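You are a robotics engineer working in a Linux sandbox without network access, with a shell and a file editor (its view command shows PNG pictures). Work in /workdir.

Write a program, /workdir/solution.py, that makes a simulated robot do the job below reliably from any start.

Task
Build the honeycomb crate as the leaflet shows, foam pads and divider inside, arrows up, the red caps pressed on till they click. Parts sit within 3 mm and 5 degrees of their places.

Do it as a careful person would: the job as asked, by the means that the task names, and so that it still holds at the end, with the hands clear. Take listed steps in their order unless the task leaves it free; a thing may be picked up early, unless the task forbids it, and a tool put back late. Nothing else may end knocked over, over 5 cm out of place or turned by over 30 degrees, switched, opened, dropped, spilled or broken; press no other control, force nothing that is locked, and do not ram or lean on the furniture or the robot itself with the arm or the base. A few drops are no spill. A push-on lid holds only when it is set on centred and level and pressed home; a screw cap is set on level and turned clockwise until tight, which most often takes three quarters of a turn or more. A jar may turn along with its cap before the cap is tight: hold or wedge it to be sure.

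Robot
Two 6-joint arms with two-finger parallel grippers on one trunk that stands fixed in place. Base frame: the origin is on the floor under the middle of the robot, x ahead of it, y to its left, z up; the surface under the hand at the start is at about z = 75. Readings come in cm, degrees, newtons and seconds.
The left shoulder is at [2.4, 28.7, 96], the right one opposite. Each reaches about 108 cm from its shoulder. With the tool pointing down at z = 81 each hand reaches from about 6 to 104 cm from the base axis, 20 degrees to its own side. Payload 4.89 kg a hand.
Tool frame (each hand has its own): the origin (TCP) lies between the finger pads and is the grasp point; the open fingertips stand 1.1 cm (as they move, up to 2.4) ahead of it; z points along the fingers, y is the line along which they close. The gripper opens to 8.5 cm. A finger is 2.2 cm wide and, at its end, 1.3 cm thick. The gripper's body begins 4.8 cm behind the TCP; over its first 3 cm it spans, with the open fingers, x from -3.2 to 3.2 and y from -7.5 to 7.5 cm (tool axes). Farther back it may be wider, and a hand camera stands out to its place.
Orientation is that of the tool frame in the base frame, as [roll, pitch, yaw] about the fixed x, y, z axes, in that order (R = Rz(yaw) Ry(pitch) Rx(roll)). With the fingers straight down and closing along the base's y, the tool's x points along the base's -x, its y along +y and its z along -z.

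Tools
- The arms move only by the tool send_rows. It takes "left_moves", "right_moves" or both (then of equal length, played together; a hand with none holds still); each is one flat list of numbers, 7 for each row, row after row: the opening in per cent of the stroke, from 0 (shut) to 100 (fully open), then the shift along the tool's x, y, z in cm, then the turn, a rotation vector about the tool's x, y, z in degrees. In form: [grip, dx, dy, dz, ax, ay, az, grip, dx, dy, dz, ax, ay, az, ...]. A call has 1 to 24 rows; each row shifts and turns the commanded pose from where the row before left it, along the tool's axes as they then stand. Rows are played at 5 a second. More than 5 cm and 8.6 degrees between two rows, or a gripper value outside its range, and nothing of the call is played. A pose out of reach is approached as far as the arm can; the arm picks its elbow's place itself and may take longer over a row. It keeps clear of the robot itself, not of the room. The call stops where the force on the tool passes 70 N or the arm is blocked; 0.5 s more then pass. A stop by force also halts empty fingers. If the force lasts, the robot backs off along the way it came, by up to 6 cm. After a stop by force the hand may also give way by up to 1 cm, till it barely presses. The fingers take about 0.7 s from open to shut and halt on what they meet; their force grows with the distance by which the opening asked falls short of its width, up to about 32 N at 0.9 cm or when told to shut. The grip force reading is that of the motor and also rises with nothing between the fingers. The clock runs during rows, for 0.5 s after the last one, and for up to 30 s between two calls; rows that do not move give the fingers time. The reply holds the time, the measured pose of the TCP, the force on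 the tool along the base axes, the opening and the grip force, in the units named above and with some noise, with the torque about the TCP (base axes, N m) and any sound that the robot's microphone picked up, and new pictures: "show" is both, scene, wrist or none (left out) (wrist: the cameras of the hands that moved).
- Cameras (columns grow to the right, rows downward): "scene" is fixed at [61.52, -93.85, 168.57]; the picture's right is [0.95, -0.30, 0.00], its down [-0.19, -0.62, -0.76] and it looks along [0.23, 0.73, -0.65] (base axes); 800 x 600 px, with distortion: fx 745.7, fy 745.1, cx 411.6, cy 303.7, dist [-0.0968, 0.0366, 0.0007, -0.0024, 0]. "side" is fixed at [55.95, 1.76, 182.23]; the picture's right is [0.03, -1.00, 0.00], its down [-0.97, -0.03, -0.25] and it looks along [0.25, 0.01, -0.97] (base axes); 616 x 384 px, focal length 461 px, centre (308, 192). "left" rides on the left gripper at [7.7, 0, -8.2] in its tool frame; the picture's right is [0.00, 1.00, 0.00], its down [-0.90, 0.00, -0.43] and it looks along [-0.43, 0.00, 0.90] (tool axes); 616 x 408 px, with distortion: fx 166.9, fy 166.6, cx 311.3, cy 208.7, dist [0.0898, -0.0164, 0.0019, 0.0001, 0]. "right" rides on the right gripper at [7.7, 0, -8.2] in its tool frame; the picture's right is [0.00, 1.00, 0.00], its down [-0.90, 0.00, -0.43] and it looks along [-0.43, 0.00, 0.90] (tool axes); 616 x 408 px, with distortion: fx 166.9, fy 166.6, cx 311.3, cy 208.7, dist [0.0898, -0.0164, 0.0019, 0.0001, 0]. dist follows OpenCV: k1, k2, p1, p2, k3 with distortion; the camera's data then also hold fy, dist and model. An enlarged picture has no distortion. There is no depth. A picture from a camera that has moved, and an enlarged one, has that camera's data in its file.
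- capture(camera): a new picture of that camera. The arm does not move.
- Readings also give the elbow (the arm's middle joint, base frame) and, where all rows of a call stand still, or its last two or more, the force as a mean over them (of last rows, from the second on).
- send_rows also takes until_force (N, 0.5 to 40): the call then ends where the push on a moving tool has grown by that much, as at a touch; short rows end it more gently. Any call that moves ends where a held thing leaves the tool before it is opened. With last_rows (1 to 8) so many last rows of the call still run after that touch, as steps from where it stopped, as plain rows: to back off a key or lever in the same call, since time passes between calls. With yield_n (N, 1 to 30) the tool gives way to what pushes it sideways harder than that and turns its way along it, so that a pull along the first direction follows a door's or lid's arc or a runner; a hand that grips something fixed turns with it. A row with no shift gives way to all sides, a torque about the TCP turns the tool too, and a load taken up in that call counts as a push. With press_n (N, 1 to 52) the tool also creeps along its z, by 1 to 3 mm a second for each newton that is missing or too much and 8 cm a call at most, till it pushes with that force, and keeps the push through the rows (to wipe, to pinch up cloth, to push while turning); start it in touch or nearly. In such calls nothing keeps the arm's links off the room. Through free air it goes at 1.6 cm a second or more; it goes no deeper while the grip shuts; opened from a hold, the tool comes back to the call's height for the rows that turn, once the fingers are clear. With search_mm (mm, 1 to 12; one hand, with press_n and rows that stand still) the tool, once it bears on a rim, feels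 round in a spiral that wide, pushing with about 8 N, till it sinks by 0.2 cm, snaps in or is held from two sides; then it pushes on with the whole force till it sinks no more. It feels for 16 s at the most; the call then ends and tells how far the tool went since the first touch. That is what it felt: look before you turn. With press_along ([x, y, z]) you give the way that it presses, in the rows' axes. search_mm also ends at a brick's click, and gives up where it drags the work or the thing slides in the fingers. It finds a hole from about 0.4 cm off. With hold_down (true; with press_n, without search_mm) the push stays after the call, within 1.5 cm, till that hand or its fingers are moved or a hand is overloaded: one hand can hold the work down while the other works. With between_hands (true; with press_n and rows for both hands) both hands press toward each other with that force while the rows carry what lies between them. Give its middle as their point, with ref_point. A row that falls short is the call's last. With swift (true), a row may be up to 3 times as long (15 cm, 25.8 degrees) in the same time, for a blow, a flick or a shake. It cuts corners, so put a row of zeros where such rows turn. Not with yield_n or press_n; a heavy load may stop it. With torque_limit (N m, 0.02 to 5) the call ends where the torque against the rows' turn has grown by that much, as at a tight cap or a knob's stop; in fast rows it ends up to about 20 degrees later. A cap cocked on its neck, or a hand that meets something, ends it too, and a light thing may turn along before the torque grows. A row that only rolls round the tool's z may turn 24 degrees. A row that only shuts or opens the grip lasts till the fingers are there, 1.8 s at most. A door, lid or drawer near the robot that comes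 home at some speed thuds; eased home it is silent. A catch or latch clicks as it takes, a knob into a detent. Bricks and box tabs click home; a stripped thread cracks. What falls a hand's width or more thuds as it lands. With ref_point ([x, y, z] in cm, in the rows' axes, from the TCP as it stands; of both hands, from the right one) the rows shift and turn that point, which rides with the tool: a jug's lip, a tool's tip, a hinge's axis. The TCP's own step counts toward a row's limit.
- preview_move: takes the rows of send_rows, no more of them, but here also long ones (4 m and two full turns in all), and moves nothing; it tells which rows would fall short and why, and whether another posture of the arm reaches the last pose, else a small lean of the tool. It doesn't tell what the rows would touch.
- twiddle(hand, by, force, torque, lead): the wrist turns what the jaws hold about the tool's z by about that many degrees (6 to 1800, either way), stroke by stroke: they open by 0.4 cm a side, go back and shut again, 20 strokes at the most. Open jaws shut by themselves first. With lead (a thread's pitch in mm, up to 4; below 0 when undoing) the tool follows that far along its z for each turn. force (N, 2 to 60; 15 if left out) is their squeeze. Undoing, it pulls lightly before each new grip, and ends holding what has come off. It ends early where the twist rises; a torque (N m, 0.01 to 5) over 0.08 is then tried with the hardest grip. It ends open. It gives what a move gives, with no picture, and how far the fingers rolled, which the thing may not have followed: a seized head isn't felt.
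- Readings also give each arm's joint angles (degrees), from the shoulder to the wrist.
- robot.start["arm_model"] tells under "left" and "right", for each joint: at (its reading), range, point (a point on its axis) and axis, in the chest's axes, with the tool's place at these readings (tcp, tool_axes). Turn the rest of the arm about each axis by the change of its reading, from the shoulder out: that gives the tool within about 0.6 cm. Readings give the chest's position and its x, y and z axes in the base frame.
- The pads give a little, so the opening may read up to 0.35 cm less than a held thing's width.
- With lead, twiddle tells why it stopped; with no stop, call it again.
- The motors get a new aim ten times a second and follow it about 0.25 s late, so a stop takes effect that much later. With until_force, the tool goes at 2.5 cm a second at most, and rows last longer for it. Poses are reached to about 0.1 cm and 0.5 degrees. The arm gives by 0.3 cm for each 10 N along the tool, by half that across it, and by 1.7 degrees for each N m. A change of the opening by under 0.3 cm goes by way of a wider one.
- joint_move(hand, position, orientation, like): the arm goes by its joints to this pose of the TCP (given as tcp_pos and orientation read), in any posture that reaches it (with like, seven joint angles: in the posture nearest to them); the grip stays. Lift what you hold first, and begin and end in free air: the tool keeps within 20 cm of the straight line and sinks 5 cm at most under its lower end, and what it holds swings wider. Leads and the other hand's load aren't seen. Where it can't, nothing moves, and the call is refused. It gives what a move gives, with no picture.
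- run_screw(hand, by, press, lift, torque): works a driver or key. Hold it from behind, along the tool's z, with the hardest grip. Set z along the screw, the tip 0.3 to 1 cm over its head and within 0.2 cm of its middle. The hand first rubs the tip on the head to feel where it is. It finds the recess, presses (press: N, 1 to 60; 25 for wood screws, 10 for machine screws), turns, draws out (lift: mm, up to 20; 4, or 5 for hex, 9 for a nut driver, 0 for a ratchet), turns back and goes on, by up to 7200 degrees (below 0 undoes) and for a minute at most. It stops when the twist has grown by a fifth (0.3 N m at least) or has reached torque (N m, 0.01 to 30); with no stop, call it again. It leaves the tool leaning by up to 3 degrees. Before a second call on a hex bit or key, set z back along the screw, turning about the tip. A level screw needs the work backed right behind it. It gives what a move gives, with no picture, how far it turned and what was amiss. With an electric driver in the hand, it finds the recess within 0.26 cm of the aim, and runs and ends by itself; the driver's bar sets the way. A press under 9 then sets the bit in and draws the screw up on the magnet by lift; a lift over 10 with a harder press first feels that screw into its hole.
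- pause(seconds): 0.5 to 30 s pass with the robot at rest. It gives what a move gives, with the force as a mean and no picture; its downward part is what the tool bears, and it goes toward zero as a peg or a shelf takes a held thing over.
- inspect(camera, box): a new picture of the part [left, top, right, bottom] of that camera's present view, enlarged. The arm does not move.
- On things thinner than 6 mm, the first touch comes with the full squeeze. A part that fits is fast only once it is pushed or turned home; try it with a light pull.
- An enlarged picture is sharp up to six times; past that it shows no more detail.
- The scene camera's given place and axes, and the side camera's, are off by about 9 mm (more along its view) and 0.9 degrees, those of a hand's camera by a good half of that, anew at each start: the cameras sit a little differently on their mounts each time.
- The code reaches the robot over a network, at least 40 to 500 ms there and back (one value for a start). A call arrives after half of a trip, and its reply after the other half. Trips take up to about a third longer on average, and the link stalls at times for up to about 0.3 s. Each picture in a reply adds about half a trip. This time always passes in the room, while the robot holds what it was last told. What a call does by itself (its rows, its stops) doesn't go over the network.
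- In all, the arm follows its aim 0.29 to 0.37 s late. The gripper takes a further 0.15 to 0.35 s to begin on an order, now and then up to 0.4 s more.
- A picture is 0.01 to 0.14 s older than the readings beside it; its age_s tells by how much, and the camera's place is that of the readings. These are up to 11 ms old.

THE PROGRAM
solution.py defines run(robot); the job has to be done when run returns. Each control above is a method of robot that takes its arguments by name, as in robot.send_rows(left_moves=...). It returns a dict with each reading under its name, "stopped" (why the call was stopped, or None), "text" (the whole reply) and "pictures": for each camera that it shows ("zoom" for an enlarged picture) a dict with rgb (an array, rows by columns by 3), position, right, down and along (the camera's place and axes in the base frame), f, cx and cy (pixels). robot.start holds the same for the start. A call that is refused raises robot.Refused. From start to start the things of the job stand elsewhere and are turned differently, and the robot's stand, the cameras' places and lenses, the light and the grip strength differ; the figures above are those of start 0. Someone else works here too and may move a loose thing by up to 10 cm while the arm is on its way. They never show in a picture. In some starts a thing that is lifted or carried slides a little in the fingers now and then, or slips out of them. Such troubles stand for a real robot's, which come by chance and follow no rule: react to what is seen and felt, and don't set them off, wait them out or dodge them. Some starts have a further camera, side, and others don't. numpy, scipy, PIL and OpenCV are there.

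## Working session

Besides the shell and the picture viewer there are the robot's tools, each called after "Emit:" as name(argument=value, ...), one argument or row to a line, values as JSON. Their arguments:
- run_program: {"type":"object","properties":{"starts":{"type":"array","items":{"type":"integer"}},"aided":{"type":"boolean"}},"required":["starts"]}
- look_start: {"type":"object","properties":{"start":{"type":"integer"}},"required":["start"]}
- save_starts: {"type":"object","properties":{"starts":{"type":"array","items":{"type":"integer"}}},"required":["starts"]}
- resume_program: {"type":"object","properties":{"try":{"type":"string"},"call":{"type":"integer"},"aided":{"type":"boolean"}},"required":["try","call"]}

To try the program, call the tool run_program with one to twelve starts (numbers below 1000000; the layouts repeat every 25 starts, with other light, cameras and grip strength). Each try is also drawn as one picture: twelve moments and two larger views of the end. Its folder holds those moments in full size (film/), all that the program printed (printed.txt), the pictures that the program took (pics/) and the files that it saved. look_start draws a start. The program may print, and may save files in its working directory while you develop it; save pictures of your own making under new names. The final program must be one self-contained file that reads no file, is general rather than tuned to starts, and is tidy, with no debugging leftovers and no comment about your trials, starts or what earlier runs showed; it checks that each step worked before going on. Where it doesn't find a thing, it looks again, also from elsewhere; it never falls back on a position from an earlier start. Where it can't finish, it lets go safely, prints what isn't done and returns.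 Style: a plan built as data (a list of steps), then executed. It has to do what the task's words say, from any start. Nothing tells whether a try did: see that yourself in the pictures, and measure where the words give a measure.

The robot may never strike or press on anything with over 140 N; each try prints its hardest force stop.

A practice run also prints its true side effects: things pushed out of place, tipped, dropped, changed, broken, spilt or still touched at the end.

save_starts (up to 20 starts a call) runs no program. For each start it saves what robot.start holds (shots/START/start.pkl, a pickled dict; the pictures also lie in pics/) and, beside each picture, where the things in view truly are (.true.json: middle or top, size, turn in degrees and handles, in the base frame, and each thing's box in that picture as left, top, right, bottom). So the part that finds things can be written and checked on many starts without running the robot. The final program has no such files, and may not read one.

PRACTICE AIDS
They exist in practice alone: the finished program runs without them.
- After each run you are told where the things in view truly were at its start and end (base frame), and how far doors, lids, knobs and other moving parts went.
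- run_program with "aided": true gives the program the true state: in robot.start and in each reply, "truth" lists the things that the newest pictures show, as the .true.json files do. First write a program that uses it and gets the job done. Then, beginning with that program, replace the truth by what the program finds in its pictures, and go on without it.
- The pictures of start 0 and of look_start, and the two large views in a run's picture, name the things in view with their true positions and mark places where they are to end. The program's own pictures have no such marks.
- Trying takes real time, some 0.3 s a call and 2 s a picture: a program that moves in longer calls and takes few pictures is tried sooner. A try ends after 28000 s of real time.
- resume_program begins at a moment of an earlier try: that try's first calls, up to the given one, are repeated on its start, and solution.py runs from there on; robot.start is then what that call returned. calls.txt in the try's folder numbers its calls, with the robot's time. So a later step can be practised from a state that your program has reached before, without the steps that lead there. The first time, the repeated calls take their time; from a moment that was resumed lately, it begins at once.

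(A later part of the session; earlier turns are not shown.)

```bash
cd /workdir; ls; ls runs | tail -5; wc -l src/*.py; cat dev/build.sh; cat dev/offs.py
```

```text
__pycache__
dev
pics
runs
shots
solution.py
src
src_025
src_027
src_029
src_030
src_035
src_040
src_041
src_043
start0
summ.py
045_start143
045_start144
045_start145
045_start146
045_start147
   182 src/a_geometry.py
   242 src/b_parts.py
   405 src/c_vision.py
   205 src/d_hands.py
   124 src/e_grips.py
   518 src/f_cell.py
   207 src/g_choice.py
   334 src/h_handler.py
   352 src/i_builder.py
    47 src/j_plan.py
  2616 total
#!/bin/bash
cd /workdir
if [ "$1" = final ]; then cat src/[a-z]_*.py > solution.py; else cat src/[a-z]_*.py dev/wrap.py > solution.py; fi
python3 -c "import ast;ast.parse(open('solution.py').read())" && wc -l solution.py

# ---- practice harness: sets pads and divider down off their places, stops after the first check
_WALL=2000; _NP=6; _R={}
_lower0=Handler.lower
def _lower(self,hand,goal,entry,floor):
    r=_R.setdefault('r',np.random.default_rng(int(abs(self.link.robot.start['left_tcp_pos'][0]*1000+self.link.robot.start['right_tcp_pos'][1]*77777))))
    s=hand.load.thing.shape
    if s is DIVIDER: goal=goal@shift(r.choice([-1,1])*r.uniform(0.2,0.6))
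    if s is PAD: goal=goal@shift(r.uniform(-.4,.4),r.uniform(-.3,.3))@turn(z=r.uniform(-2,2))
    return _lower0(self,hand,goal,entry,floor)
Handler.lower=_lower
def _script(robot):
    b=Builder(robot)
    for title,action,*args in PLAN:
        action(b,*args)
        if title=='look over the crate': break
    b.look(apply(b.base.pose,(0,0,4)),16,2)
```

```bash
cd /workdir; diff -r src_043 src | head -300
```

```text
diff -r src_043/f_cell.py src/f_cell.py
6c6
< ROOM_ON_THE_LEFT = 53.0     # from the base to the room's wall
---
> ROOM_ON_THE_LEFT = 53.7     # from the base to the room's wall
8a9
> ELBOW_ROOM = 2.0            # that a working hand leaves to the one that watches
166c167,168
<         obstacles = [self.room(), watcher.boxes_at(self.lookout(watcher), WIDE)]
---
>         body = watcher.boxes_at(self.lookout(watcher), WIDE)
>         obstacles = [self.room(), Boxes(body.frames, body.half + ELBOW_ROOM)]
diff -r src_043/h_handler.py src/h_handler.py
8c8
< TIPS = np.array([apply(tool, block(-1.1, 1.1, -0.72, 0.72, 1.4, 2.4)) for tool in POKING])
---
> TIPS = np.array([apply(tool, block(-1.1, 1.1, -1.1, 1.1, 1.4, 2.4)) for tool in POKING])
260a261
>         costs = np.where(gripper_boxes(0).at(tools).gaps(thing.boxes, far=0.5) > 0.1, costs, np.inf)
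299,301c300,303
<         outline = apply(inv(frame) @ thing.pose, thing.shape.vertices)
<         near = outline[np.abs(outline[:, 1] - aside) < np.abs(outline[:, 1] - aside).min() + 3]
<         face = near[near[:, 0] < near[:, 0].min() + 0.6]
---
>         eye = np.array([-1e3, aside, 0])
>         rays = np.array([(1e3, y, z) for y in (-0.5, 0.5) for z in np.arange(-10, 10, 0.05)])
>         backs = eye[0] + 1e3 * thing.boxes.at(inv(frame)).first_hits(eye, rays)
>         face = rays[backs <= backs.min() + 0.6, 2]
303c305
<         tools[:, :3, 3] = np.c_[face[:, 0].min() - 0.6 - TIPS[..., 0].max(1),
---
>         tools[:, :3, 3] = np.c_[min(backs.min(), 0) - 0.4 - TIPS[..., 0].max(1),
305,307c307,310
<         top, stroke = face[:, 2].max(), way + 0.6 * unit(way)
<         levels = np.linspace(max(outline[:, 2].min() + 0.35, top - 1.65), top - 0.15, 4)
<         costs = levels[:, None] + 2 * POKING[:, 0, 2].clip(max=0) ** 2
---
>         levels = np.linspace(max(face.min() + 0.35, face.max() - 1.65), face.max() - 0.15, 4)
>         bears = levels[:, None] + np.ptp(TIPS[:, 1::2, 2], axis=1) < face.max()
>         costs = np.where(bears, levels[:, None] + 2 * POKING[:, 0, 2].clip(max=0) ** 2, np.inf)
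>         stroke = way + 0.4 * unit(way)
323,325c326
<         apart = gripper_boxes(0).at(tools).gaps(thing.boxes, far=0.5) > 0.1
<         costs = np.where(apart, np.repeat(costs, len(POKING)), np.inf)
<         hand = self.point_at(thing, tools, way, costs)
---
>         hand = self.point_at(thing, tools, way, np.repeat(costs, len(POKING)))
diff -r src_043/i_builder.py src/i_builder.py
19c19
<         self.drags = []     # from where, and which way, parts have been dragged
---
>         self.slides = []    # from where, and which way, parts have been shoved or dragged
126a127
>         walled = any(thing.shape is LONG_WALL for thing in self.assigned)
140c141
<                 if fit.beats(matcher.judge(thing.pose), 0.15):
---
>                 if fit.sure and not walled or fit.beats(matcher.judge(thing.pose), 0.15):
173c174
<         """Level vectors by which a part can slide; first those that let a hand get at it."""
---
>         """Costs and level vectors by which a part can slide, best to where a hand gets at it."""
175,177c176,179
<         frames = turn(z=heading(axes[np.abs(axes[:, 2]).argmin()])), self.base.pose
<         others, ways = Boxes.join(self.solids(thing)), []
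<         for direction in np.concatenate([frame @ spun(8) for frame in frames])[:, :3, 0]:
---
>         own = turn(z=heading(axes[np.abs(axes[:, 2]).argmin()]))
>         frames = np.r_[own @ spun(8), self.base.pose @ spun(4)]
>         others = Boxes.join(self.solids(thing))
>         for direction in frames[:, :3, 0]:
187,188c189,191
<             in_vain = 30 * sum(np.linalg.norm(start - thing.middle) < 1 and way @ direction > 0.75
<                                for start, way in self.drags)
---
>             cost = 30 * sum(np.linalg.norm(start - thing.middle) < 1 and way @ direction > 0.75
>                             for start, way in self.slides)
>             cost += 10 * (1 - np.abs(direction @ own[:3, :2]).max()) * (thing.shape in BOARDS)
190c193
<                 ways.append((in_vain + 0.2 * best, steps[best]))
---
>                 yield cost + 0.2 * best, steps[best]
193,195c196
<                 ways.append((in_vain + 20 - min(room[best], 3) - 0.2 * best, steps[best]))
<         ways.sort(key=lambda way: way[0] + RANDOM.uniform(0, 0.1 + 5 * self.chance))
<         return [way for _, way in ways]
---
>                 yield cost + 20 - min(room[best], 3) - 0.2 * best, steps[best]
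197,202c198,199
<     def dislodge(self, thing):
<         """Makes room for the fingers: stands up what leans, or drags the part into the open."""
<         for other in sorted(self.things, key=lambda other: difference(other.pose, thing.pose)[0]):
<             near = np.linalg.norm(other.middle - thing.middle) < 14
<             if near and other.state == 'loose' and other.pushes < 2 and self.straighten(other):
<                 return
---
>     def draw_along(self, thing, way):
>         """Drags a part, by a spot on top of it that is near its middle."""
208,212c205,221
<         for way in self.ways_out(thing)[:8]:
<             along, aside, _ = np.abs((spots - thing.middle) @ turn(z=heading(way))[:3, :3]).T
<             costs = 0.2 * along + 0.6 * aside + RANDOM.uniform(0, 5 * self.chance, len(spots))
<             self.drags.append((thing.middle, unit(way)))
<             if self.drag(thing, spots, way + 0.3 * unit(way), costs):
---
>         along, aside, _ = np.abs((spots - thing.middle) @ turn(z=heading(way))[:3, :3]).T
>         costs = 0.2 * along + 0.6 * aside + RANDOM.uniform(0, 5 * self.chance, len(spots))
>         return self.drag(thing, spots, way + 0.3 * unit(way), costs)
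> 
>     def dislodge(self, thing):
>         """Makes room for the fingers: stands up what leans, or slides the part into the open."""
>         for other in sorted(self.things, key=lambda other: difference(other.pose, thing.pose)[0]):
>             near = np.linalg.norm(other.middle - thing.middle) < 14
>             if near and other.state == 'loose' and other.pushes < 2 and self.straighten(other):
>                 return
>         means = (self.shove, 8 * (thing.shape is CAP)), (self.draw_along, 4)
>         attempts = [(cost + extra + RANDOM.uniform(0, 0.1 + 5 * self.chance), slide, way)
>                     for cost, way in self.ways_out(thing) for slide, extra in means]
>         for _, slide, way in sorted(attempts, key=lambda attempt: attempt[0])[:16]:
>             start = thing.middle
>             if slide(thing, way):
>                 self.slides.append((start, unit(way)))
215c224
<         raise Trouble(f'no hand can get at the {shape.name}')
---
>         raise Trouble(f'no hand can get at the {thing.shape.name}')
257c266
<         hand = (self.shove(thing, way, spot * np.sign(off))
---
>         hand = (thing.pushes % 3 < 2 and self.shove(thing, way, spot * np.sign(off))
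269a279
>         obstinate = thing.pushes >= 6 and thing is self.assigned[-1]    # and not yet hemmed in
272c282
<         elif down and shape in PLAY and off.max() < 3 and askew < 25 and thing.pushes < 6:
---
>         elif down and shape in PLAY and off.max() < 3 and askew < 25 and not obstinate:
```

```bash
cd /workdir; cat src/h_handler.py
```

```text
# ---------------------------------------------------------------- handling one part

HANDOVERS = 4               # at most, to get a better hold of a part
ACROSS = np.array([(0, 0), (0, 0.28), (0, -0.28)])  # offsets at which a part feels for its guides
AROUND = np.r_[ACROSS, 0.14 * np.array(SIGNS) * (1.73, 1)]
SLANTS = twist([[0, 0, 0, x, y, 0] for x in range(-36, 37, 12) for y in range(-30, 31, 15)])
POKING = (spun(4)[:, None] @ leaning(0, 0) @ SLANTS).reshape(-1, 4, 4)  # attitudes of shut fingers
TIPS = np.array([apply(tool, block(-1.1, 1.1, -1.1, 1.1, 1.4, 2.4)) for tool in POKING])


class Handler(Finder):
    """Takes parts, sets them down, presses and shoves them, and looks at the outcome."""

    def __init__(self, robot):
        super().__init__(robot)
        self.troubles, self.moves = 0, 0    # in the present step of the plan

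    @property
    def chance(self):
        """How freely to choose: the longer a step takes, the more other ways are tried."""
        return 0.3 * self.troubles + 0.2 * max(0, self.moves - 3)

    def views_of(self, hand, shape, *poses):
        """The part as the working hand sees it, and with the crate as the other hand does."""
        points = np.concatenate([apply(pose, shape.vertices) for pose in poses])
        points = np.r_[points + 1.5, points - 1.5]
        crate = apply(self.base.pose, BASE.vertices)
        return [self.picture(hand, points), self.picture(self.other(hand), np.r_[points, crate])]

    def confirm(self, hand, thing):
        """Looks once more at a part from just above it, in case it has been moved."""
        view = self.picture(hand, around(thing.middle, thing.shape.radius + 2))
        matcher = Matcher(thing.shape, [view], self.solids(thing))
        spin = np.array([0, 0, 0, 0, 0, thing.shape is not CAP or abs(thing.pose[2, 2]) < 0.9])
        near = matcher.fit(thing.pose, (0.4, 0.4, 0, 0, 0, 0) + 2 * spin, tries=500)
        if near.count < 30:     # it is hidden behind others
            return
        rivals = matcher.look_alikes(near.pose)
        if thing.shape not in STANDING:
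            rivals.append(matcher.fit(thing.pose, (3, 3, 0, 0, 0, 0) + 12 * spin))
        seen = near.likely if thing.shape in STANDING else near.good
        if not seen or max(rivals, key=Fit.merit).beats(near, 0.15):
            thing.state = 'lost'
            raise Trouble(f'the {thing.shape.name} is not where it was')
        thing.pose = near.pose

    def grab(self, hand, thing, grips, aim, tool, clear):
        """Moves in from the clear pose and shuts the fingers; tells whether they hold the part."""
        hand.settle(clear)
        if not hand.feel(shift(*0.3 * unit((clear - aim)[:3, 3])) @ aim):
            hand.settle(aim)
        arrived = hand.pose
        if difference(arrived, aim)[0] < 0.35:
            hand.set_grip(0)
            lying, held = (apply(at, thing.shape.vertices) for at in (thing.pose, aim @ inv(tool)))
            rise = (lying - held)[held[:, 2].argmin()]
            if rise[2] > 1:     # a part that is pried up turns about its far edge
                hand.feel(shift(*rise) @ hand.pose, force=15)
        if abs(hand.opening - grips.width) > 0.45:
            hand.set_grip(grips.opening)
            hand.feel(shift(*(clear - aim)[:3, 3]) @ hand.pose)
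            return False
        hold = shift(*(inv(arrived) @ aim)[:3, 3] * (1, 0, 1)) @ inv(tool)
        hand.load = Load(thing, hold, hand.opening, grips.release)
        thing.state, thing.pushes, thing.fast = 'held', 0, False
        return True

    def pick(self, grasp):
        hand, thing = grasp.hand, grasp.thing
        self.watch(self.other(hand))
        self.travel(hand, hovering(thing.pose @ grasp.approach, thing), grasp.grips.opening)
        self.confirm(hand, thing)
        aim = thing.pose @ grasp.approach
        if not self.grab(hand, thing, grasp.grips, aim, grasp.tool, hovering(aim, thing)):
            thing.state = 'lost'
            raise Trouble(f'the fingers did not get hold of the {thing.shape.name}')
        self.lift(hand)

    def hand_over(self, giver, target):
        """Passes the load to the other hand; returns the hand that then holds it."""
        taker, load, thing = self.other(giver), giver.load, giver.load.thing
        self.park(taker)
        pose, grips, tool = best_meeting(self, giver, target, self.chance)
        self.travel(giver, pose)
        middle, radius = apply(giver.pose @ load.hold, thing.shape.middle), thing.shape.radius + 2
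        views = self.survey(taker, middle, radius, 2)
        if not self.measure_hold(giver, views + [self.picture(giver, around(middle, radius, 12))]):
            return giver
        thing.pose = giver.pose @ load.hold
        aim = thing.pose @ tool
        clear = aim @ shift(z=-STANDOFF)
        room = Passage(taker, giver.boxes_at(giver.pose, load.release), [grips.opening])
        if room.least_gap([clear, aim]) < 0.2:
            return giver
        self.travel(taker, clear, grips.opening)
        there = difference(taker.pose, clear)[0] < 1
        if not (there and self.grab(taker, thing, grips, aim, tool, clear)):
            return giver
        giver.load = None
        giver.set_grip(load.release)
        giver.feel(giver.pose @ shift(z=-STANDOFF), force=10)
        self.watch(giver)
        return taker

    def lift(self, hand):
        """Draws the load up till it is clear of everything."""
        if hand.feel(self.passage(hand).freed(hand.pose), force=20):
            raise Trouble(f'the {hand.load.thing.shape.name} is caught')

    def measure_hold(self, hand, views):
        """Finds how the load sits in the fingers, where it may have slid."""
        load, tool = hand.load, hand.pose
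        shape = load.thing.shape
        matcher = Matcher(shape, views, self.solids())
        swing = {PAD: (12, 4, 1.5), CAP: (0, 0, 0)}.get(shape, (2, 4, 1.5))
        fit = matcher.fit(tool @ load.hold, (0.6, 0.2, 0.6, *swing), tool)
        slid = matcher.fit(tool @ load.hold, (2.5, 0.3, 2.5, swing[0], 25, 2), tool, 5000)
        if shape is not CAP:
            fit = max(fit, slid, key=Fit.merit)
        elif np.greater(difference(fit.pose, slid.pose), (0.5, 9)).any() and slid.beats(fit, 0.08):
            fit = slid
        rival = max([fit, *matcher.look_alikes(fit.pose)], key=Fit.merit)
        fit = rival if rival.beats(fit, 0.06) else fit
        fit = fit if shape is CAP else matcher.right_way(fit, 0.3)
        if fit.good:
            seen = inv(tool) @ fit.pose
            doubtful = shape is POST and np.less(difference(load.hold, seen), (0.7, 3)).all()
            load.hold = midway(load.hold, seen) if doubtful else seen
        return fit.good

    def follow_base(self, views):
        """The base has some play in its jig, and takes along what is built on it."""
        fit = Matcher(BASE, views, self.solids(self.base)).fit(
            self.base.pose, (0.2, 0.2, 0, 0, 0, 0.6), tries=300)
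        change = fit.pose @ inv(self.base.pose) if fit.good else np.eye(4)
        for thing in [self.base, *self.things]:
            if thing.state == 'built':
                thing.pose = change @ thing.pose
        return change

    def lowest(self, hand, goal):
        """How near to its goal the hand has room to bring the load, and to let go of it."""
        heights = np.arange(0, WALL_HEIGHT + 1, 0.05)
        passage = self.prospect(hand, hand.load.thing, (hand.load.width, hand.load.release))
        room = passage.gaps(lifted(heights) @ goal @ inv(hand.load.hold))
        return heights[np.argmax(np.r_[room[:-1] > 0.15, True])]

    def lower(self, hand, goal, entry, floor):
        """Feels the load into its guides and down toward its goal; tells whether it went in."""
        shape, hold = hand.load.thing.shape, hand.load.hold
        frame = shift(*goal[:3, 3]) @ turn(z=heading(goal[:3, 1]) - 90)
        offset, misses, clicks = np.zeros(2), 0, self.link.clicks

        def tool(height, along=0.0, lean=0.0):
            there = frame @ shift(along + offset[0], offset[1], height) @ turn(y=lean)
            return there @ inv(frame) @ goal @ inv(hold)

        def height():
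            return (hand.pose @ hold)[2, 3] - goal[2, 3]

        def dip(upper, lower):
            hand.feel(tool(*upper))
            hand.settle(tool(*upper), hold[:3, 3])
            hand.feel(tool(*lower))
            tipping = shape not in (POST, CAP) and hand.force[2] > 2.5
            return not entry or height() < lower[0] + 0.35 and not tipping

        stages = [([max(entry, floor) + 0.4], [max(entry - 0.9, floor, 0.3)])]
        if entry == WALL_HEIGHT:    # one end, then the other, then past the end of the divider
            lean = math.degrees(0.9 / shape.size[0])
            way = max((1, -1), key=lambda way: hand.slack(tool(entry, 0, way * lean)[None])[0])
            stages = [((entry + 0.85, -0.35 * way, way * lean), (entry, -0.35 * way, way * lean)),
                      ((entry, 0.25 * way, way * lean), (entry - 0.6, 0.25 * way)),
                      ([DIVIDER.size[2] + 0.5], [DIVIDER.size[2] - 0.7])]
        for stage in stages:
            trials = offset + (AROUND if shape in (POST, CAP, LID) else ACROSS)
            for offset in trials:
                if dip(*stage) or self.link.clicks > clicks:
                    break
                misses += 1
            else:
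                return False
        if misses and shape in BOARDS:  # an end that was caught may have turned it in the fingers
            self.measure_hold(hand, self.views_of(hand, shape, hand.pose @ hold))
            if difference(hold, hand.load.hold)[1] > 3:
                return False
        if floor > 0.3:
            hand.settle(tool(floor), hold[:3, 3])
            return True
        force = 4 if not entry else 18 if shape is CAP else 8
        for level in [*np.arange(height() - 0.7, 0.6, -3), -0.4]:
            if hand.feel(tool(level), force=force):
                break
        return height() < 0.5 or entry in (0, WALL_HEIGHT) or self.link.clicks > clicks

    def let_go(self, hand):
        load, hand.load = hand.load, None
        load.thing.pose, load.thing.state = hand.pose @ load.hold, 'loose'
        hand.set_grip(load.release)
        hand.feel(hovering(hand.pose, load.thing), force=10)

    def ready(self, hand, target):
        """The hand and the goal for a load, which changes hands till its hold allows a goal."""
        shape = hand.load.thing.shape
        for attempt in range(1 + HANDOVERS * (shape in STANDING)):
            hand = self.hand_over(hand, target) if attempt else hand
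            for goal in target.poses:
                above = shift(z=target.entry + APPROACH) @ goal @ inv(hand.load.hold)
                if hand.slack(above[None])[0] > -0.3 and self.lowest(hand, goal) <= target.highest:
                    self.watch(self.other(hand))
                    return hand, goal
        raise Trouble(f'the {shape.name} cannot be set down as it is held')

    def deliver(self, hand, goal, entry):
        """Brings the load to a goal on the base, in the rack or on the bench, and lets go."""
        thing, clicks = hand.load.thing, self.link.clicks
        on_base = goal[2, 3] > self.base.pose[2, 3] - 1 and self.over_base(goal[:3, 3])
        for attempt in range(4):
            target = Target(thing.shape.alike(goal), entry)
            hand, goal = self.ready(hand, target)
            hold = hand.load.hold
            self.travel(hand, shift(z=entry + APPROACH) @ goal @ inv(hold))
            views = self.views_of(hand, thing.shape, hand.pose @ hold)
            if on_base:
                goal = self.follow_base(views) @ goal
            seen = self.measure_hold(hand, views) or attempt > 0
            floor = self.lowest(hand, goal)
            if not seen or difference(hold, hand.load.hold)[1] > 6 or floor > target.highest:
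                continue
            if self.lower(hand, goal, entry, floor):
                self.let_go(hand)
                thing.fast = self.link.clicks > clicks
                return self.examine(hand, thing, goal)
            self.lift(hand)
        raise Trouble(f'the {thing.shape.name} cannot be set down where it is to go')

    def assess(self, thing, views, goal):
        """Finds where near its goal a part has come to rest."""
        shape = thing.shape
        matcher = Matcher(shape, views, self.solids(thing))
        spin = 4 * (shape is not CAP or abs(goal[2, 2]) < 0.9)
        seated = matcher.fit(goal, (0.6, 0.6, 0, 0, 0, spin), tries=500)
        fit = max((matcher.fit(pose, (0.6, 0.6, 0.8, 4, 4, spin)) for pose in (goal, thing.pose)),
                  key=Fit.merit)
        proud = fit.beats(seated, 0.1) and not (thing.fast or shape.sits(fit.pose, goal))
        return fit if proud else seated

    def examine(self, hand, thing, goal):
        fit = self.assess(thing, self.views_of(hand, thing.shape, thing.pose, goal), goal)
        if fit.edges < (0.55 if thing.shape is CAP else 0.63) or fit.colour < 0.3:
            thing.state = 'lost'
            raise Trouble(f'the {thing.shape.name} is not where it was left')
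        thing.pose = fit.pose

    def point_at(self, thing, tools, way, costs=0.0):
        """Takes the shut fingers of the better placed hand to one of the poses, to go on by a way.

        Returns that hand, or nothing if neither has room.
        """
        thing.pushes += 1
        costs = np.where(gripper_boxes(0).at(tools).gaps(thing.boxes, far=0.5) > 0.1, costs, np.inf)
        choices, shares = [], np.linspace(0, 1, 1 + math.ceil(np.linalg.norm(way) / 2.5))
        for hand in self.hands:
            total = costs + RANDOM.uniform(0, self.chance, len(tools))
            for share in shares:
                stops = Stops(self, hand, thing, shift(*share * way) @ tools, [0])
                stops.check(np.nonzero(np.isfinite(total))[0])
                total += stops.costs / len(shares)
            choices.append((total.min(), hand, tools[total.argmin()]))
        cost, hand, start = min(choices, key=lambda choice: choice[0])
        if cost == np.inf:
            return None
        self.watch(self.other(hand))
        self.travel(hand, hovering(start, thing), 0)
        if not hand.feel(start):
            hand.settle(start)
        return hand

    def back_off(self, hand, thing, way):
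        """Takes the fingers from a part that they have pushed in the given direction."""
        hand.feel(shift(*-0.6 * unit(way)) @ hand.pose, force=20)
        hand.feel(raised(hovering(hand.pose, thing), 1), force=10)

    def press(self, thing, goal):
        """Pushes a part home, and feels how far down it is then."""
        top, home = (apply(pose, (0, 0, thing.shape.size[2])) for pose in (thing.pose, goal))
        tools = shift(*top + 0.6 * UP) @ spun(24) @ leaning(0, 0) @ shift(z=-fingertip(0))
        clicks = self.link.clicks
        hand = self.point_at(thing, tools, np.zeros(3))
        if hand:
            hand.feel(shift(z=home[2] - top[2] - 1.8) @ hand.pose, force=25)
            height = hand.pose[2, 3] - fingertip(0) - home[2]
            thing.fast = self.link.clicks > clicks or abs(height) < 0.3
            self.back_off(hand, thing, -UP)
            self.examine(hand, thing, goal)

    def shove(self, thing, way, aside=0.0):
        """Slides a part by a level vector, pushing so far aside of its middle; returns the hand."""
        frame = shift(*thing.middle) @ turn(z=heading(way))
        eye = np.array([-1e3, aside, 0])
        rays = np.array([(1e3, y, z) for y in (-0.5, 0.5) for z in np.arange(-10, 10, 0.05)])
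        backs = eye[0] + 1e3 * thing.boxes.at(inv(frame)).first_hits(eye, rays)
        face = rays[backs <= backs.min() + 0.6, 2]
        tools = POKING.copy()
        tools[:, :3, 3] = np.c_[min(backs.min(), 0) - 0.4 - TIPS[..., 0].max(1),
                                aside - TIPS[..., 1].mean(1), -TIPS[..., 2].min(1)]
        levels = np.linspace(max(face.min() + 0.35, face.max() - 1.65), face.max() - 0.15, 4)
        bears = levels[:, None] + np.ptp(TIPS[:, 1::2, 2], axis=1) < face.max()
        costs = np.where(bears, levels[:, None] + 2 * POKING[:, 0, 2].clip(max=0) ** 2, np.inf)
        stroke = way + 0.4 * unit(way)
        hand = self.point_at(thing, (frame @ lifted(levels)[:, None] @ tools).reshape(-1, 4, 4),
                             stroke, costs.ravel())
        if hand:
            hand.feel(shift(*stroke) @ hand.pose, force=8)
            thing.pose = shift(*way) @ thing.pose
            self.back_off(hand, thing, way)
        return hand

    def drag(self, thing, spots, way, costs):
        """Presses on a part at one of the spots and draws it along a level way, if it can."""
        tools = shift(z=0.6) @ turn(z=heading(way)) @ POKING
        tips = tools[:, :3, :3] @ np.array(block(-1.1, 1.1, -0.72, 0.72, 2.4, 2.4)).T
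        low = tips[:, 2:] < tips[:, 2:].min(2, keepdims=True) + 0.05
        tools[:, :3, 3] -= (tips * low).sum(2) / low.sum(2)
        tools = (twist(np.pad(spots, ((0, 0), (0, 3))))[:, None] @ tools).reshape(-1, 4, 4)
        hand = self.point_at(thing, tools, way, np.repeat(costs, len(POKING)))
        if hand:
            if hand.feel(shift(z=-1.8) @ hand.pose, force=3):
                hand.move(shift(*way) @ hand.pose, step=0.5, until_force=12, press_n=4,
                          press_along=(-hand.pose[2, :3]).tolist())
            thing.pose = shift(*way) @ thing.pose
            self.back_off(hand, thing, -UP)
        return hand
```

```bash
cd /workdir; cat src/i_builder.py src/j_plan.py
```

```text
# ---------------------------------------------------------------- building

ROUNDS = 24                 # of moves, for one step of the plan
PATIENCE = 8                # with troubles, for one step of the plan
ENTRY = {PAD: RAIL_HEIGHT, POST: PEG_HEIGHT, DIVIDER: RAIL_HEIGHT, LONG_WALL: WALL_HEIGHT,
         SHORT_WALL: WALL_HEIGHT, LID: PIN_TOP - WALL_HEIGHT,
         CAP: PIN_TOP - WALL_HEIGHT - LID_THICKNESS}
PLAY = {PAD: (0.16, 0.18, 2.5), DIVIDER: (0.2, 0.6, 6)}     # along, across and askew
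GUIDED_PLAY = 0.6, 0.6, 6   # a part that looks no farther off is held in place by its guides
TIPPED = (20, 36, 90, 108)  # at such angles a cap may be let go, to turn it over by stages


class Builder(Handler):
    """Brings the parts to their places, and puts right what goes wrong."""

    def __init__(self, robot):
        super().__init__(robot)
        self.assigned, self.shaken = [], False
        self.slides = []    # from where, and which way, parts have been shoved or dragged

    def best_grasp(self, things, targets):
        for thing in things:
            if thing.shape is CAP:
                self.orient(thing)
        return best_grasp(self, things, targets, self.chance)

    def orient(self, cap):
        """Of a round cap's poses, takes the one from which the grips lean a useful way."""
        outward = cap.middle - self.nearer_hand(cap.middle).shoulder
        outward = apply(turn(z=RANDOM.normal(0, 30 * self.chance)), outward * (1, 1, 0))
        way = -UP if abs(cap.pose[2, 2]) < 0.9 else outward
        spins = cap.pose @ spun(360)
        cap.pose = spins[np.argmax(spins[:, :3, 0] @ way)]

    def transfer(self, grasp):
        self.pick(grasp)
        self.deliver(grasp.hand, grasp.goal, grasp.entry)

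    def free_spots(self, thing, count):
        """Points on the bench with room for a part, the handiest first."""
        cells = np.mgrid[-4:23, -10:41].reshape(2, -1).T
        spots = np.c_[cells + self.base.pose[:2, 3], np.full(len(cells), self.bench)]
        probes = Boxes.spanning((0, 0, 0, 0, 0.5, 6)).at(twist(np.pad(spots, ((0, 0), (0, 3)))))
        room = probes.gaps(Boxes.join(self.solids(thing)), far=20.0)
        beside = probes.gaps(self.base.boxes, far=20.0)
        reach = np.linalg.norm(spots - self.hands[0].shoulder, axis=1)
        wanted = thing.shape.radius + 2.5
        merit = np.minimum(room, wanted) + 0.7 * np.minimum(beside, 9) - 0.1 * reach
        merit += RANDOM.uniform(0, 0.01 + self.chance, len(spots))
        chosen = []
        for index in np.argsort(-merit):
            if all(np.linalg.norm(spots[index] - spot) > 3 for spot in chosen):
                chosen.append(spots[index])
            if len(chosen) == count:
                break
        return chosen

    def rests(self, thing):
        """Where a part can be left for a while: upright, or for a cap also on its side."""
        shape = thing.shape
        others = [other.boxes for other in [self.base, *self.things]
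                  if other is not thing and other.state in ('loose', 'built')]
        if shape in STANDING:
            family = BOARDS if shape in BOARDS else [POST]
            homes = np.array([other.home for other in self.things if other.shape in family])
            poses = (homes[:, None] @ spun(4 // shape.turns)).reshape(-1, 4, 4)
            groups, entry = [poses], PEG_HEIGHT if shape is POST else RAIL_HEIGHT
        else:
            feet = np.concatenate([shift(*spot) @ spun(12) for spot in self.free_spots(thing, 3)])
            tipped = [np.concatenate([feet @ shape.lying(turn(y=sign * angle)) for sign in (1, -1)])
                      for angle in TIPPED]
            groups, entry = [feet] + (tipped if shape is CAP else []), 0.0
            others += self.fixtures
        groups = [poses[shape.solids.at(poses).gaps(Boxes.join(others)) > 0.7] for poses in groups]
        return [Target(poses, entry) for poses in groups if len(poses)]

    def shelve(self, hand):
        """Leaves the load at the handiest rest."""
        load, thing = hand.load, hand.load.thing
        for target in self.rests(thing):
            stops = Stops(self, hand, thing, target.poses @ inv(load.hold),
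                          (load.width, load.release))
            index, cost = stops.best(RANDOM.uniform(0, self.chance, len(target.poses)))
            if cost < np.inf or thing.shape in STANDING:
                self.lift(hand)
                return self.deliver(hand, target.poses[index], target.entry)

    def lay_down(self, hand):
        """Lowers the load onto the bench just as it is held."""
        thing = hand.load.thing
        for spot in [*self.free_spots(thing, 8), thing.home[:3, 3]]:
            way = spot - apply(hand.pose @ hand.load.hold, thing.shape.middle)
            above = shift(*way + (thing.shape.radius + 6) * UP) @ hand.pose
            if self.passage(hand).route(hand.pose, above):
                self.travel(hand, above)
                break
        if apply(hand.pose @ hand.load.hold, thing.shape.middle)[0] > self.front + 6:
            hand.feel(shift(z=self.bench - hand.pose[2, 3]) @ hand.pose, force=4)
            self.let_go(hand)

    def empty_hands(self):
        """Puts down whatever is held, to be looked at afresh."""
        things = [hand.load.thing for hand in self.hands if hand.load]
        for way in (self.shelve, self.shelve, self.lay_down, self.lay_down):
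            for hand in self.hands:
                if hand.load:
                    with suppress(Trouble):
                        way(hand)
        for thing in things:
            if thing.state == 'held':
                raise Trouble(f'the {thing.shape.name} cannot be put down', 2)
            thing.state = 'lost'

    def recover(self):
        """Empties the hands, finds what has gone astray, and sees if the crate has suffered."""
        self.empty_hands()
        for thing in sorted(self.things, key=lambda thing: thing.state != 'lost'):
            if thing.state == 'lost':
                self.shaken |= thing.place is not None
                self.relocate(thing)
        if self.shaken:
            self.review()

    def review(self):
        """Looks over the parts that are built in; those that have moved count as loose again."""
        built = [thing for thing in self.assigned if thing.state == 'built']
        walled = any(thing.shape is LONG_WALL for thing in self.assigned)
        if any(thing.shape is LID for thing in built):
            built = [thing for thing in built if thing.shape in (LID, CAP)]
        views = self.look(apply(self.base.pose, (0, 0, 4)), 16, 3) if built else []
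        self.shaken = False
        if views:
            self.follow_base(views)
        for thing in built:
            matcher = Matcher(thing.shape, views, self.solids(thing))
            fit = matcher.fit(thing.pose, (0.3, 0.3, 0.2, 1, 1, 1), tries=300)
            if fit.count > 100 and max(fit.edges, matcher.judge(thing.pose).edges) < 0.6:
                thing.state, thing.fast = 'lost', False
            elif fit.count > 100 and thing.shape in PLAY:
                fit = matcher.fit(thing.pose, (0.6, 0.6, 0, 0, 0, 4), tries=500)
                if fit.sure and not walled or fit.beats(matcher.judge(thing.pose), 0.15):
                    thing.pose, thing.state, thing.pushes = fit.pose, 'loose', 0

    def straighten(self, thing):
        """Stands up a post or a board that leans over in its holder; tells whether it has."""
        shape, foot = thing.shape, thing.pose[:3, 3]
        in_holder = any((np.abs(apply(inv(other.home), foot)) < (8, 0.8, 0.8)).all()
                        for other in self.things if other.shape in STANDING)
        if not (shape in STANDING and in_holder and 4 < tilt_of(thing.pose) < 22):
            return False
        top = apply(thing.pose, (0, 0, shape.size[2]))
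        way = (foot - top) * (1, 1, 0)
        steps = np.array([(0, 0.3), (0, 0.6)] if shape is POST else
                         list(itertools.product((0, 2, -2, 4, -4), (0.4, 0.7))))
        spots = top + steps @ [thing.pose[:3, 0], unit(way)] + 0.1 * UP
        pose = shift(*foot) @ turn(z=heading(thing.pose[:3, 0]))
        if not self.drag(thing, spots, way + 0.3 * unit(way), 0.1 * np.abs(steps).sum(1)):
            return False
        thing.pose, thing.state = pose, 'lost'
        return True

    def stays_up(self, thing, poses):
        """At which of the poses each quarter of a board that is borne now is still borne."""
        length, _, height = thing.shape.size
        ground, borne = Boxes.join([self.room(), *self.solids(thing)]), np.ones(len(poses), bool)
        for i, j in SIGNS * (thing.shape in BOARDS):
            span = (i, i * length / 2, -0.5, 0.5, height / 2 + j, height * (j > 0))
            quarter = Boxes.spanning(span)
            now, *then = quarter.at(shift(z=-0.5) @ [thing.pose, *poses]).gaps(ground) < 0
            borne &= np.array(then) >= now
        return borne

    def ways_out(self, thing):
        """Costs and level vectors by which a part can slide, best to where a hand gets at it."""
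        axes = thing.pose[:3, :3].T[[0, 2]]
        own = turn(z=heading(axes[np.abs(axes[:, 2]).argmin()]))
        frames = np.r_[own @ spun(8), self.base.pose @ spun(4)]
        others = Boxes.join(self.solids(thing))
        for direction in frames[:, :3, 0]:
            steps = np.outer(np.arange(0, 15, 0.75), direction * (1, 1, 0))
            poses = twist(np.pad(steps, ((0, 0), (0, 3)))) @ thing.pose
            room = thing.shape.solids.at(shift(z=0.5) @ poses).gaps(others)
            ahead, aside, _ = (thing.middle + steps - self.base.pose[:3, 3]).T
            outside = np.max([-10 - ahead, ahead - 17, -40 - aside, aside - 40], axis=0)
            free = np.cumprod((room > min(room[0], 0) - 0.15) & (outside <= max(outside[0], 0)))
            usable = np.nonzero(free & self.stays_up(thing, poses))[0][2:]
            best = next((min(index + 2, usable[-1]) for index in usable[::-2][::-1]
                         if can_take(self, thing, poses[index])), None)
            cost = 30 * sum(np.linalg.norm(start - thing.middle) < 1 and way @ direction > 0.75
                            for start, way in self.slides)
            cost += 10 * (1 - np.abs(direction @ own[:3, :2]).max()) * (thing.shape in BOARDS)
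            if best is not None:
                yield cost + 0.2 * best, steps[best]
            elif len(usable) > 2:
                best = usable[room[usable].argmax()]
                yield cost + 20 - min(room[best], 3) - 0.2 * best, steps[best]

    def draw_along(self, thing, way):
        """Drags a part, by a spot on top of it that is near its middle."""
        shape = thing.shape
        shares = np.r_[RANDOM.uniform(-0.4, 0.4, (24, 3)), np.zeros((1, 3))]
        eyes = apply(thing.pose, shape.middle + shape.size * shares) + 20 * UP
        depths = np.concatenate([thing.boxes.first_hits(eye, -UP[None]) for eye in eyes])
        spots = eyes[depths < np.inf] - np.outer(depths[depths < np.inf], UP)
        along, aside, _ = np.abs((spots - thing.middle) @ turn(z=heading(way))[:3, :3]).T
        costs = 0.2 * along + 0.6 * aside + RANDOM.uniform(0, 5 * self.chance, len(spots))
        return self.drag(thing, spots, way + 0.3 * unit(way), costs)

    def dislodge(self, thing):
        """Makes room for the fingers: stands up what leans, or slides the part into the open."""
        for other in sorted(self.things, key=lambda other: difference(other.pose, thing.pose)[0]):
            near = np.linalg.norm(other.middle - thing.middle) < 14
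            if near and other.state == 'loose' and other.pushes < 2 and self.straighten(other):
                return
        means = (self.shove, 8 * (thing.shape is CAP)), (self.draw_along, 4)
        attempts = [(cost + extra + RANDOM.uniform(0, 0.1 + 5 * self.chance), slide, way)
                    for cost, way in self.ways_out(thing) for slide, extra in means]
        for _, slide, way in sorted(attempts, key=lambda attempt: attempt[0])[:16]:
            start = thing.middle
            if slide(thing, way):
                self.slides.append((start, unit(way)))
                thing.state = 'lost'
                return
        raise Trouble(f'no hand can get at the {thing.shape.name}')

    def bring(self, things, place):
        """Sets one of the things in a place, or at least gets it into a better pose for that."""
        shape = things[0].shape
        poses, entry = shape.alike(self.base.pose @ place), ENTRY[shape]
        drops = [0.65 * (shape is PAD), entry - CAUGHT - 0.15]
        grasp = self.best_grasp(things, [Target(poses, entry, drop) for drop in drops])
        if not grasp and shape in STANDING:
            aloft = shift(*self.base.pose[:3, 3] + (-8, -12, 22) - things[0].middle)
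            tipped = [shape.tipped(things[0].pose, x, 0, z)
                      for x, z in ((0, 0), (45, 0), (-45, 0), (0, 45), (0, -45))]
            grasp = self.best_grasp(things[:1], [Target(aloft @ tipped)])
            grasp = grasp and replace(grasp, goal=poses[0], entry=entry)
        elif not grasp:
            grasp = self.best_grasp(things[:1], self.rests(things[0]))
        thing = grasp.thing if grasp else things[0]
        if thing.place is None:
            for other in things:
                other.place = None
            thing.place = place
            self.assigned = [other for other in self.assigned if other not in things] + [thing]
        if grasp:
            self.transfer(grasp)
        else:
            self.dislodge(thing)

    def spares(self, shape):
        return [thing for thing in self.things if thing.shape is shape and thing.place is None]

    def goal_of(self, thing):
        goals = thing.shape.alike(self.base.pose @ thing.place)
        return min(goals, key=lambda goal: difference(goal, thing.pose)[1])

    def true_up(self, thing, goal):
        """Shoves or drags a pad or the divider at the spot where it is farthest off."""
        ends = np.array([(5, 0, 0), (-5, 0, 0)])
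        (along, first, _), (_, second, _) = apply(inv(goal) @ thing.pose, ends) - ends
        errors = [(along, 0, 0)] + [(first, 1, 5), (second, 1, -5)] * (thing.shape is PAD)
        off, axis, spot = max(errors, key=lambda error: abs(error[0]))
        way, xs = -off * goal[:3, axis], np.arange(-6.0, 7.0)
        spots = apply(thing.pose, np.outer(xs, (1, 0, 0)) + thing.shape.size[2] * UP)
        hand = (thing.pushes % 3 < 2 and self.shove(thing, way, spot * np.sign(off))
                or self.drag(thing, spots, way, 0.3 * np.abs(xs - spot)))
        if hand:
            self.examine(hand, thing, goal)

    def advance(self, thing):
        """Does the next thing that a part needs to sit in its place."""
        shape, goal = thing.shape, self.goal_of(thing)
        off = np.abs(apply(inv(goal), thing.middle) - shape.middle)
        askew = difference(goal, thing.pose)[1] * (shape is not CAP)
        play = np.array(PLAY.get(shape, GUIDED_PLAY)) * (1 + 0.25 * min(thing.pushes, 3))
        down = thing.fast or shape is not CAP and shape.sits(thing.pose, goal)
        guided = off[:2].max() < 0.6 and off[2] < ENTRY[shape] - CAUGHT and tilt_of(thing.pose) < 15
        obstinate = thing.pushes >= 6 and thing is self.assigned[-1]    # and not yet hemmed in
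        if down and (np.r_[off[:2], askew] < play).all():
            thing.state = 'built'
        elif down and shape in PLAY and off.max() < 3 and askew < 25 and not obstinate:
            self.true_up(thing, goal)
        elif guided and shape is not PAD and not thing.pushes:
            self.press(thing, goal)
        else:
            others = [] if self.over_base(thing.middle) else self.spares(shape)
            self.bring([thing, *others], thing.place)

    def persist(self, next_move):
        """Makes moves till none is left, first of all for parts that are not yet in place."""
        self.troubles = 0
        for moves in range(ROUNDS):
            self.moves = moves
            try:
                self.recover()
                if any(thing.state == 'lost' for thing in self.things):
                    continue
                unsettled = [thing for thing in self.assigned if thing.state != 'built']
                if unsettled:
                    self.advance(unsettled[0])
                elif not next_move():
                    return
            except Trouble as trouble:
                self.troubles += trouble.weight
                if self.troubles >= PATIENCE:
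                    raise
                print(f'{trouble}; trying again')
                if isinstance(trouble, Blocked):
                    self.park_empty_hands()
        raise Trouble('too many attempts have failed')

    def fit_part(self, shape, place):
        """Takes a loose part of the shape and sets it in its place on the base."""
        def next_move():
            if any(thing.place is place for thing in self.assigned):
                return False
            self.bring(self.spares(shape), place)
            return True

        self.persist(next_move)

    def bring_near(self, shape):
        """Moves parts out from behind the base, where the crate would shut the hand out."""
        def next_move():
            behind = [thing for thing in self.things if thing.shape is shape
                      and thing.middle[1] < self.base.pose[1, 3] + 19]
            if behind:
                thing = max(behind, key=lambda thing: thing.middle[1])
                grasp = self.best_grasp([thing], self.rests(thing))
                if grasp:
                    self.transfer(grasp)
                else:
                    self.dislodge(thing)
            return behind

        self.persist(next_move)

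    def check(self):
        """Looks over the crate and puts right what has moved."""
        self.shaken = True
        self.persist(lambda: False)

    def withdraw(self):
        """Lets go of everything and takes the hands away."""
        try:
            self.empty_hands()
        except Trouble as trouble:
            print(trouble)
        self.park_empty_hands()


# ---------------------------------------------------------------- the plan

CORNERS = [shift(x * PEG_X, y * PEG_Y) @ turn(z=angle)
           for x, y, angle in ((1, 1, 180), (1, -1, 90), (-1, 1, 270), (-1, -1, 0))]
CHECK = ('look over the crate', Builder.check)


def fitting(title, shape, places):
    return [(title, Builder.fit_part, shape, place) for place in places]


ASSEMBLY = [
    *fitting('lay a foam pad', PAD, [shift(0, side * PAD_OFFSET) for side in (-1, 1)]),
    ('bring the caps within reach', Builder.bring_near, CAP),
    *fitting('set a corner post', POST, CORNERS),
    *fitting('stand the divider', DIVIDER, [shift()]),
    CHECK,
    *fitting('slide in a long wall', LONG_WALL, [shift(0, side * PEG_Y) for side in (-1, 1)]),
    CHECK,
    *fitting('slide in a short wall', SHORT_WALL,
             [shift(side * PEG_X) @ turn(z=90) for side in (1, -1)]),
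    CHECK,
    *fitting('put on the lid', LID, [shift(z=WALL_HEIGHT)]),
    *fitting('press on a cap', CAP,
             [corner @ shift(z=WALL_HEIGHT + LID_THICKNESS) for corner in CORNERS]),
    CHECK,
]

PLAN = [
    ('find the base', Builder.find_base),
    ('find the parts', Builder.find_parts,
     [step[2] for step in ASSEMBLY if step[1] is Builder.fit_part]),
    *ASSEMBLY,
]


def run(robot):
    builder = Builder(robot)
    for number, (_, action, *arguments) in enumerate(PLAN):
        try:
            action(builder, *arguments)
        except Exception as trouble:
            print(f'Stopped: {trouble}. Not done:', '; '.join(step[0] for step in PLAN[number:]))
            break
    else:
        print('The crate is built.')
    builder.withdraw()
```

```bash
cd /workdir; cp -r src src_046; dev/build.sh; python3 -c "import solution"; (time python3 dev/kin.py 113 116 124 135) 2>&1 | tail -30; cat /tmp/pads.py; cat dev/sm.sh
```

```text
2717 solution.py
113 short wall shove [-0.   3.7] r tilt0 | r w1.0 z11.1 tilt35 | l w1.0 z-0.6 tilt101 | r w1.0 z9.1 tilt41 | set r floor 0.0 gap 3.6 19
116 short wall shove [-5.2 -0. ] r tilt0 | r w1.0 z11.1 tilt35 | l w1.0 z0.0 tilt103 | r w1.0 z9.1 tilt58 | set r floor 0.0 gap 3.4 21
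124 short wall shove [-5.3 -0. ] r tilt0 | r w1.0 z11.1 tilt35 | set r floor 0.0 gap 5.0 11
135 short wall shove [-5.2  0. ] r tilt0 | r w1.0 z11.1 tilt35 | set r floor 0.0 gap 5.0 10

real	1m3.896s
user	1m2.075s
sys	0m1.751s
import sys,pickle,glob,numpy as np
for d in sorted(glob.glob('/workdir/runs/04[134]_*')):
    try: r=pickle.load(open(d+'/rec.pkl','rb'))
    except Exception: continue
    last={}
    for v in r['views']:
        t=v['truth'] or []; t=t['things'] if isinstance(t,dict) else t
        posts=[x['centre'] for x in t if x['name']=='corner post' and abs(x['centre'][2]-86.6)<.2]
        if len(posts)==4:
            c=np.mean(posts,0)
            for x in t:
                p=np.array(x['centre'])
                if x['name']=='foam pad' and abs(p[2]-81.3)<.2: last['p%d'%(p[0]>c[0])]=(p-c-(3.7*np.sign(p[0]-c[0]),0,0))[:2],v['call']
                if x['name']=='white divider' and abs(p[2]-84.5)<.2: last['d']=(p-c)[:2],v['call']
    print(d[-12:],' '.join(f"{k} {v[0][0]:+.2f} {v[0][1]:+.2f}{'*' if np.linalg.norm(v[0])>.2 else ' '}" for k,v in sorted(last.items())))
#!/bin/bash
# sm.sh run : steps, prints, with call numbers
awk '/^[0-9]+ t=/{n=$1} /^== /{printf "[%s:%s] ", $2, n} /^## |SLID/{printf "\n  %s: %s\n", n, substr($0,1,110)}' /workdir/runs/$1/log.txt
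```

```bash
cd /workdir; dev/build.sh; cat dev/offs.py >> solution.py
```

```text
2717 solution.py
```

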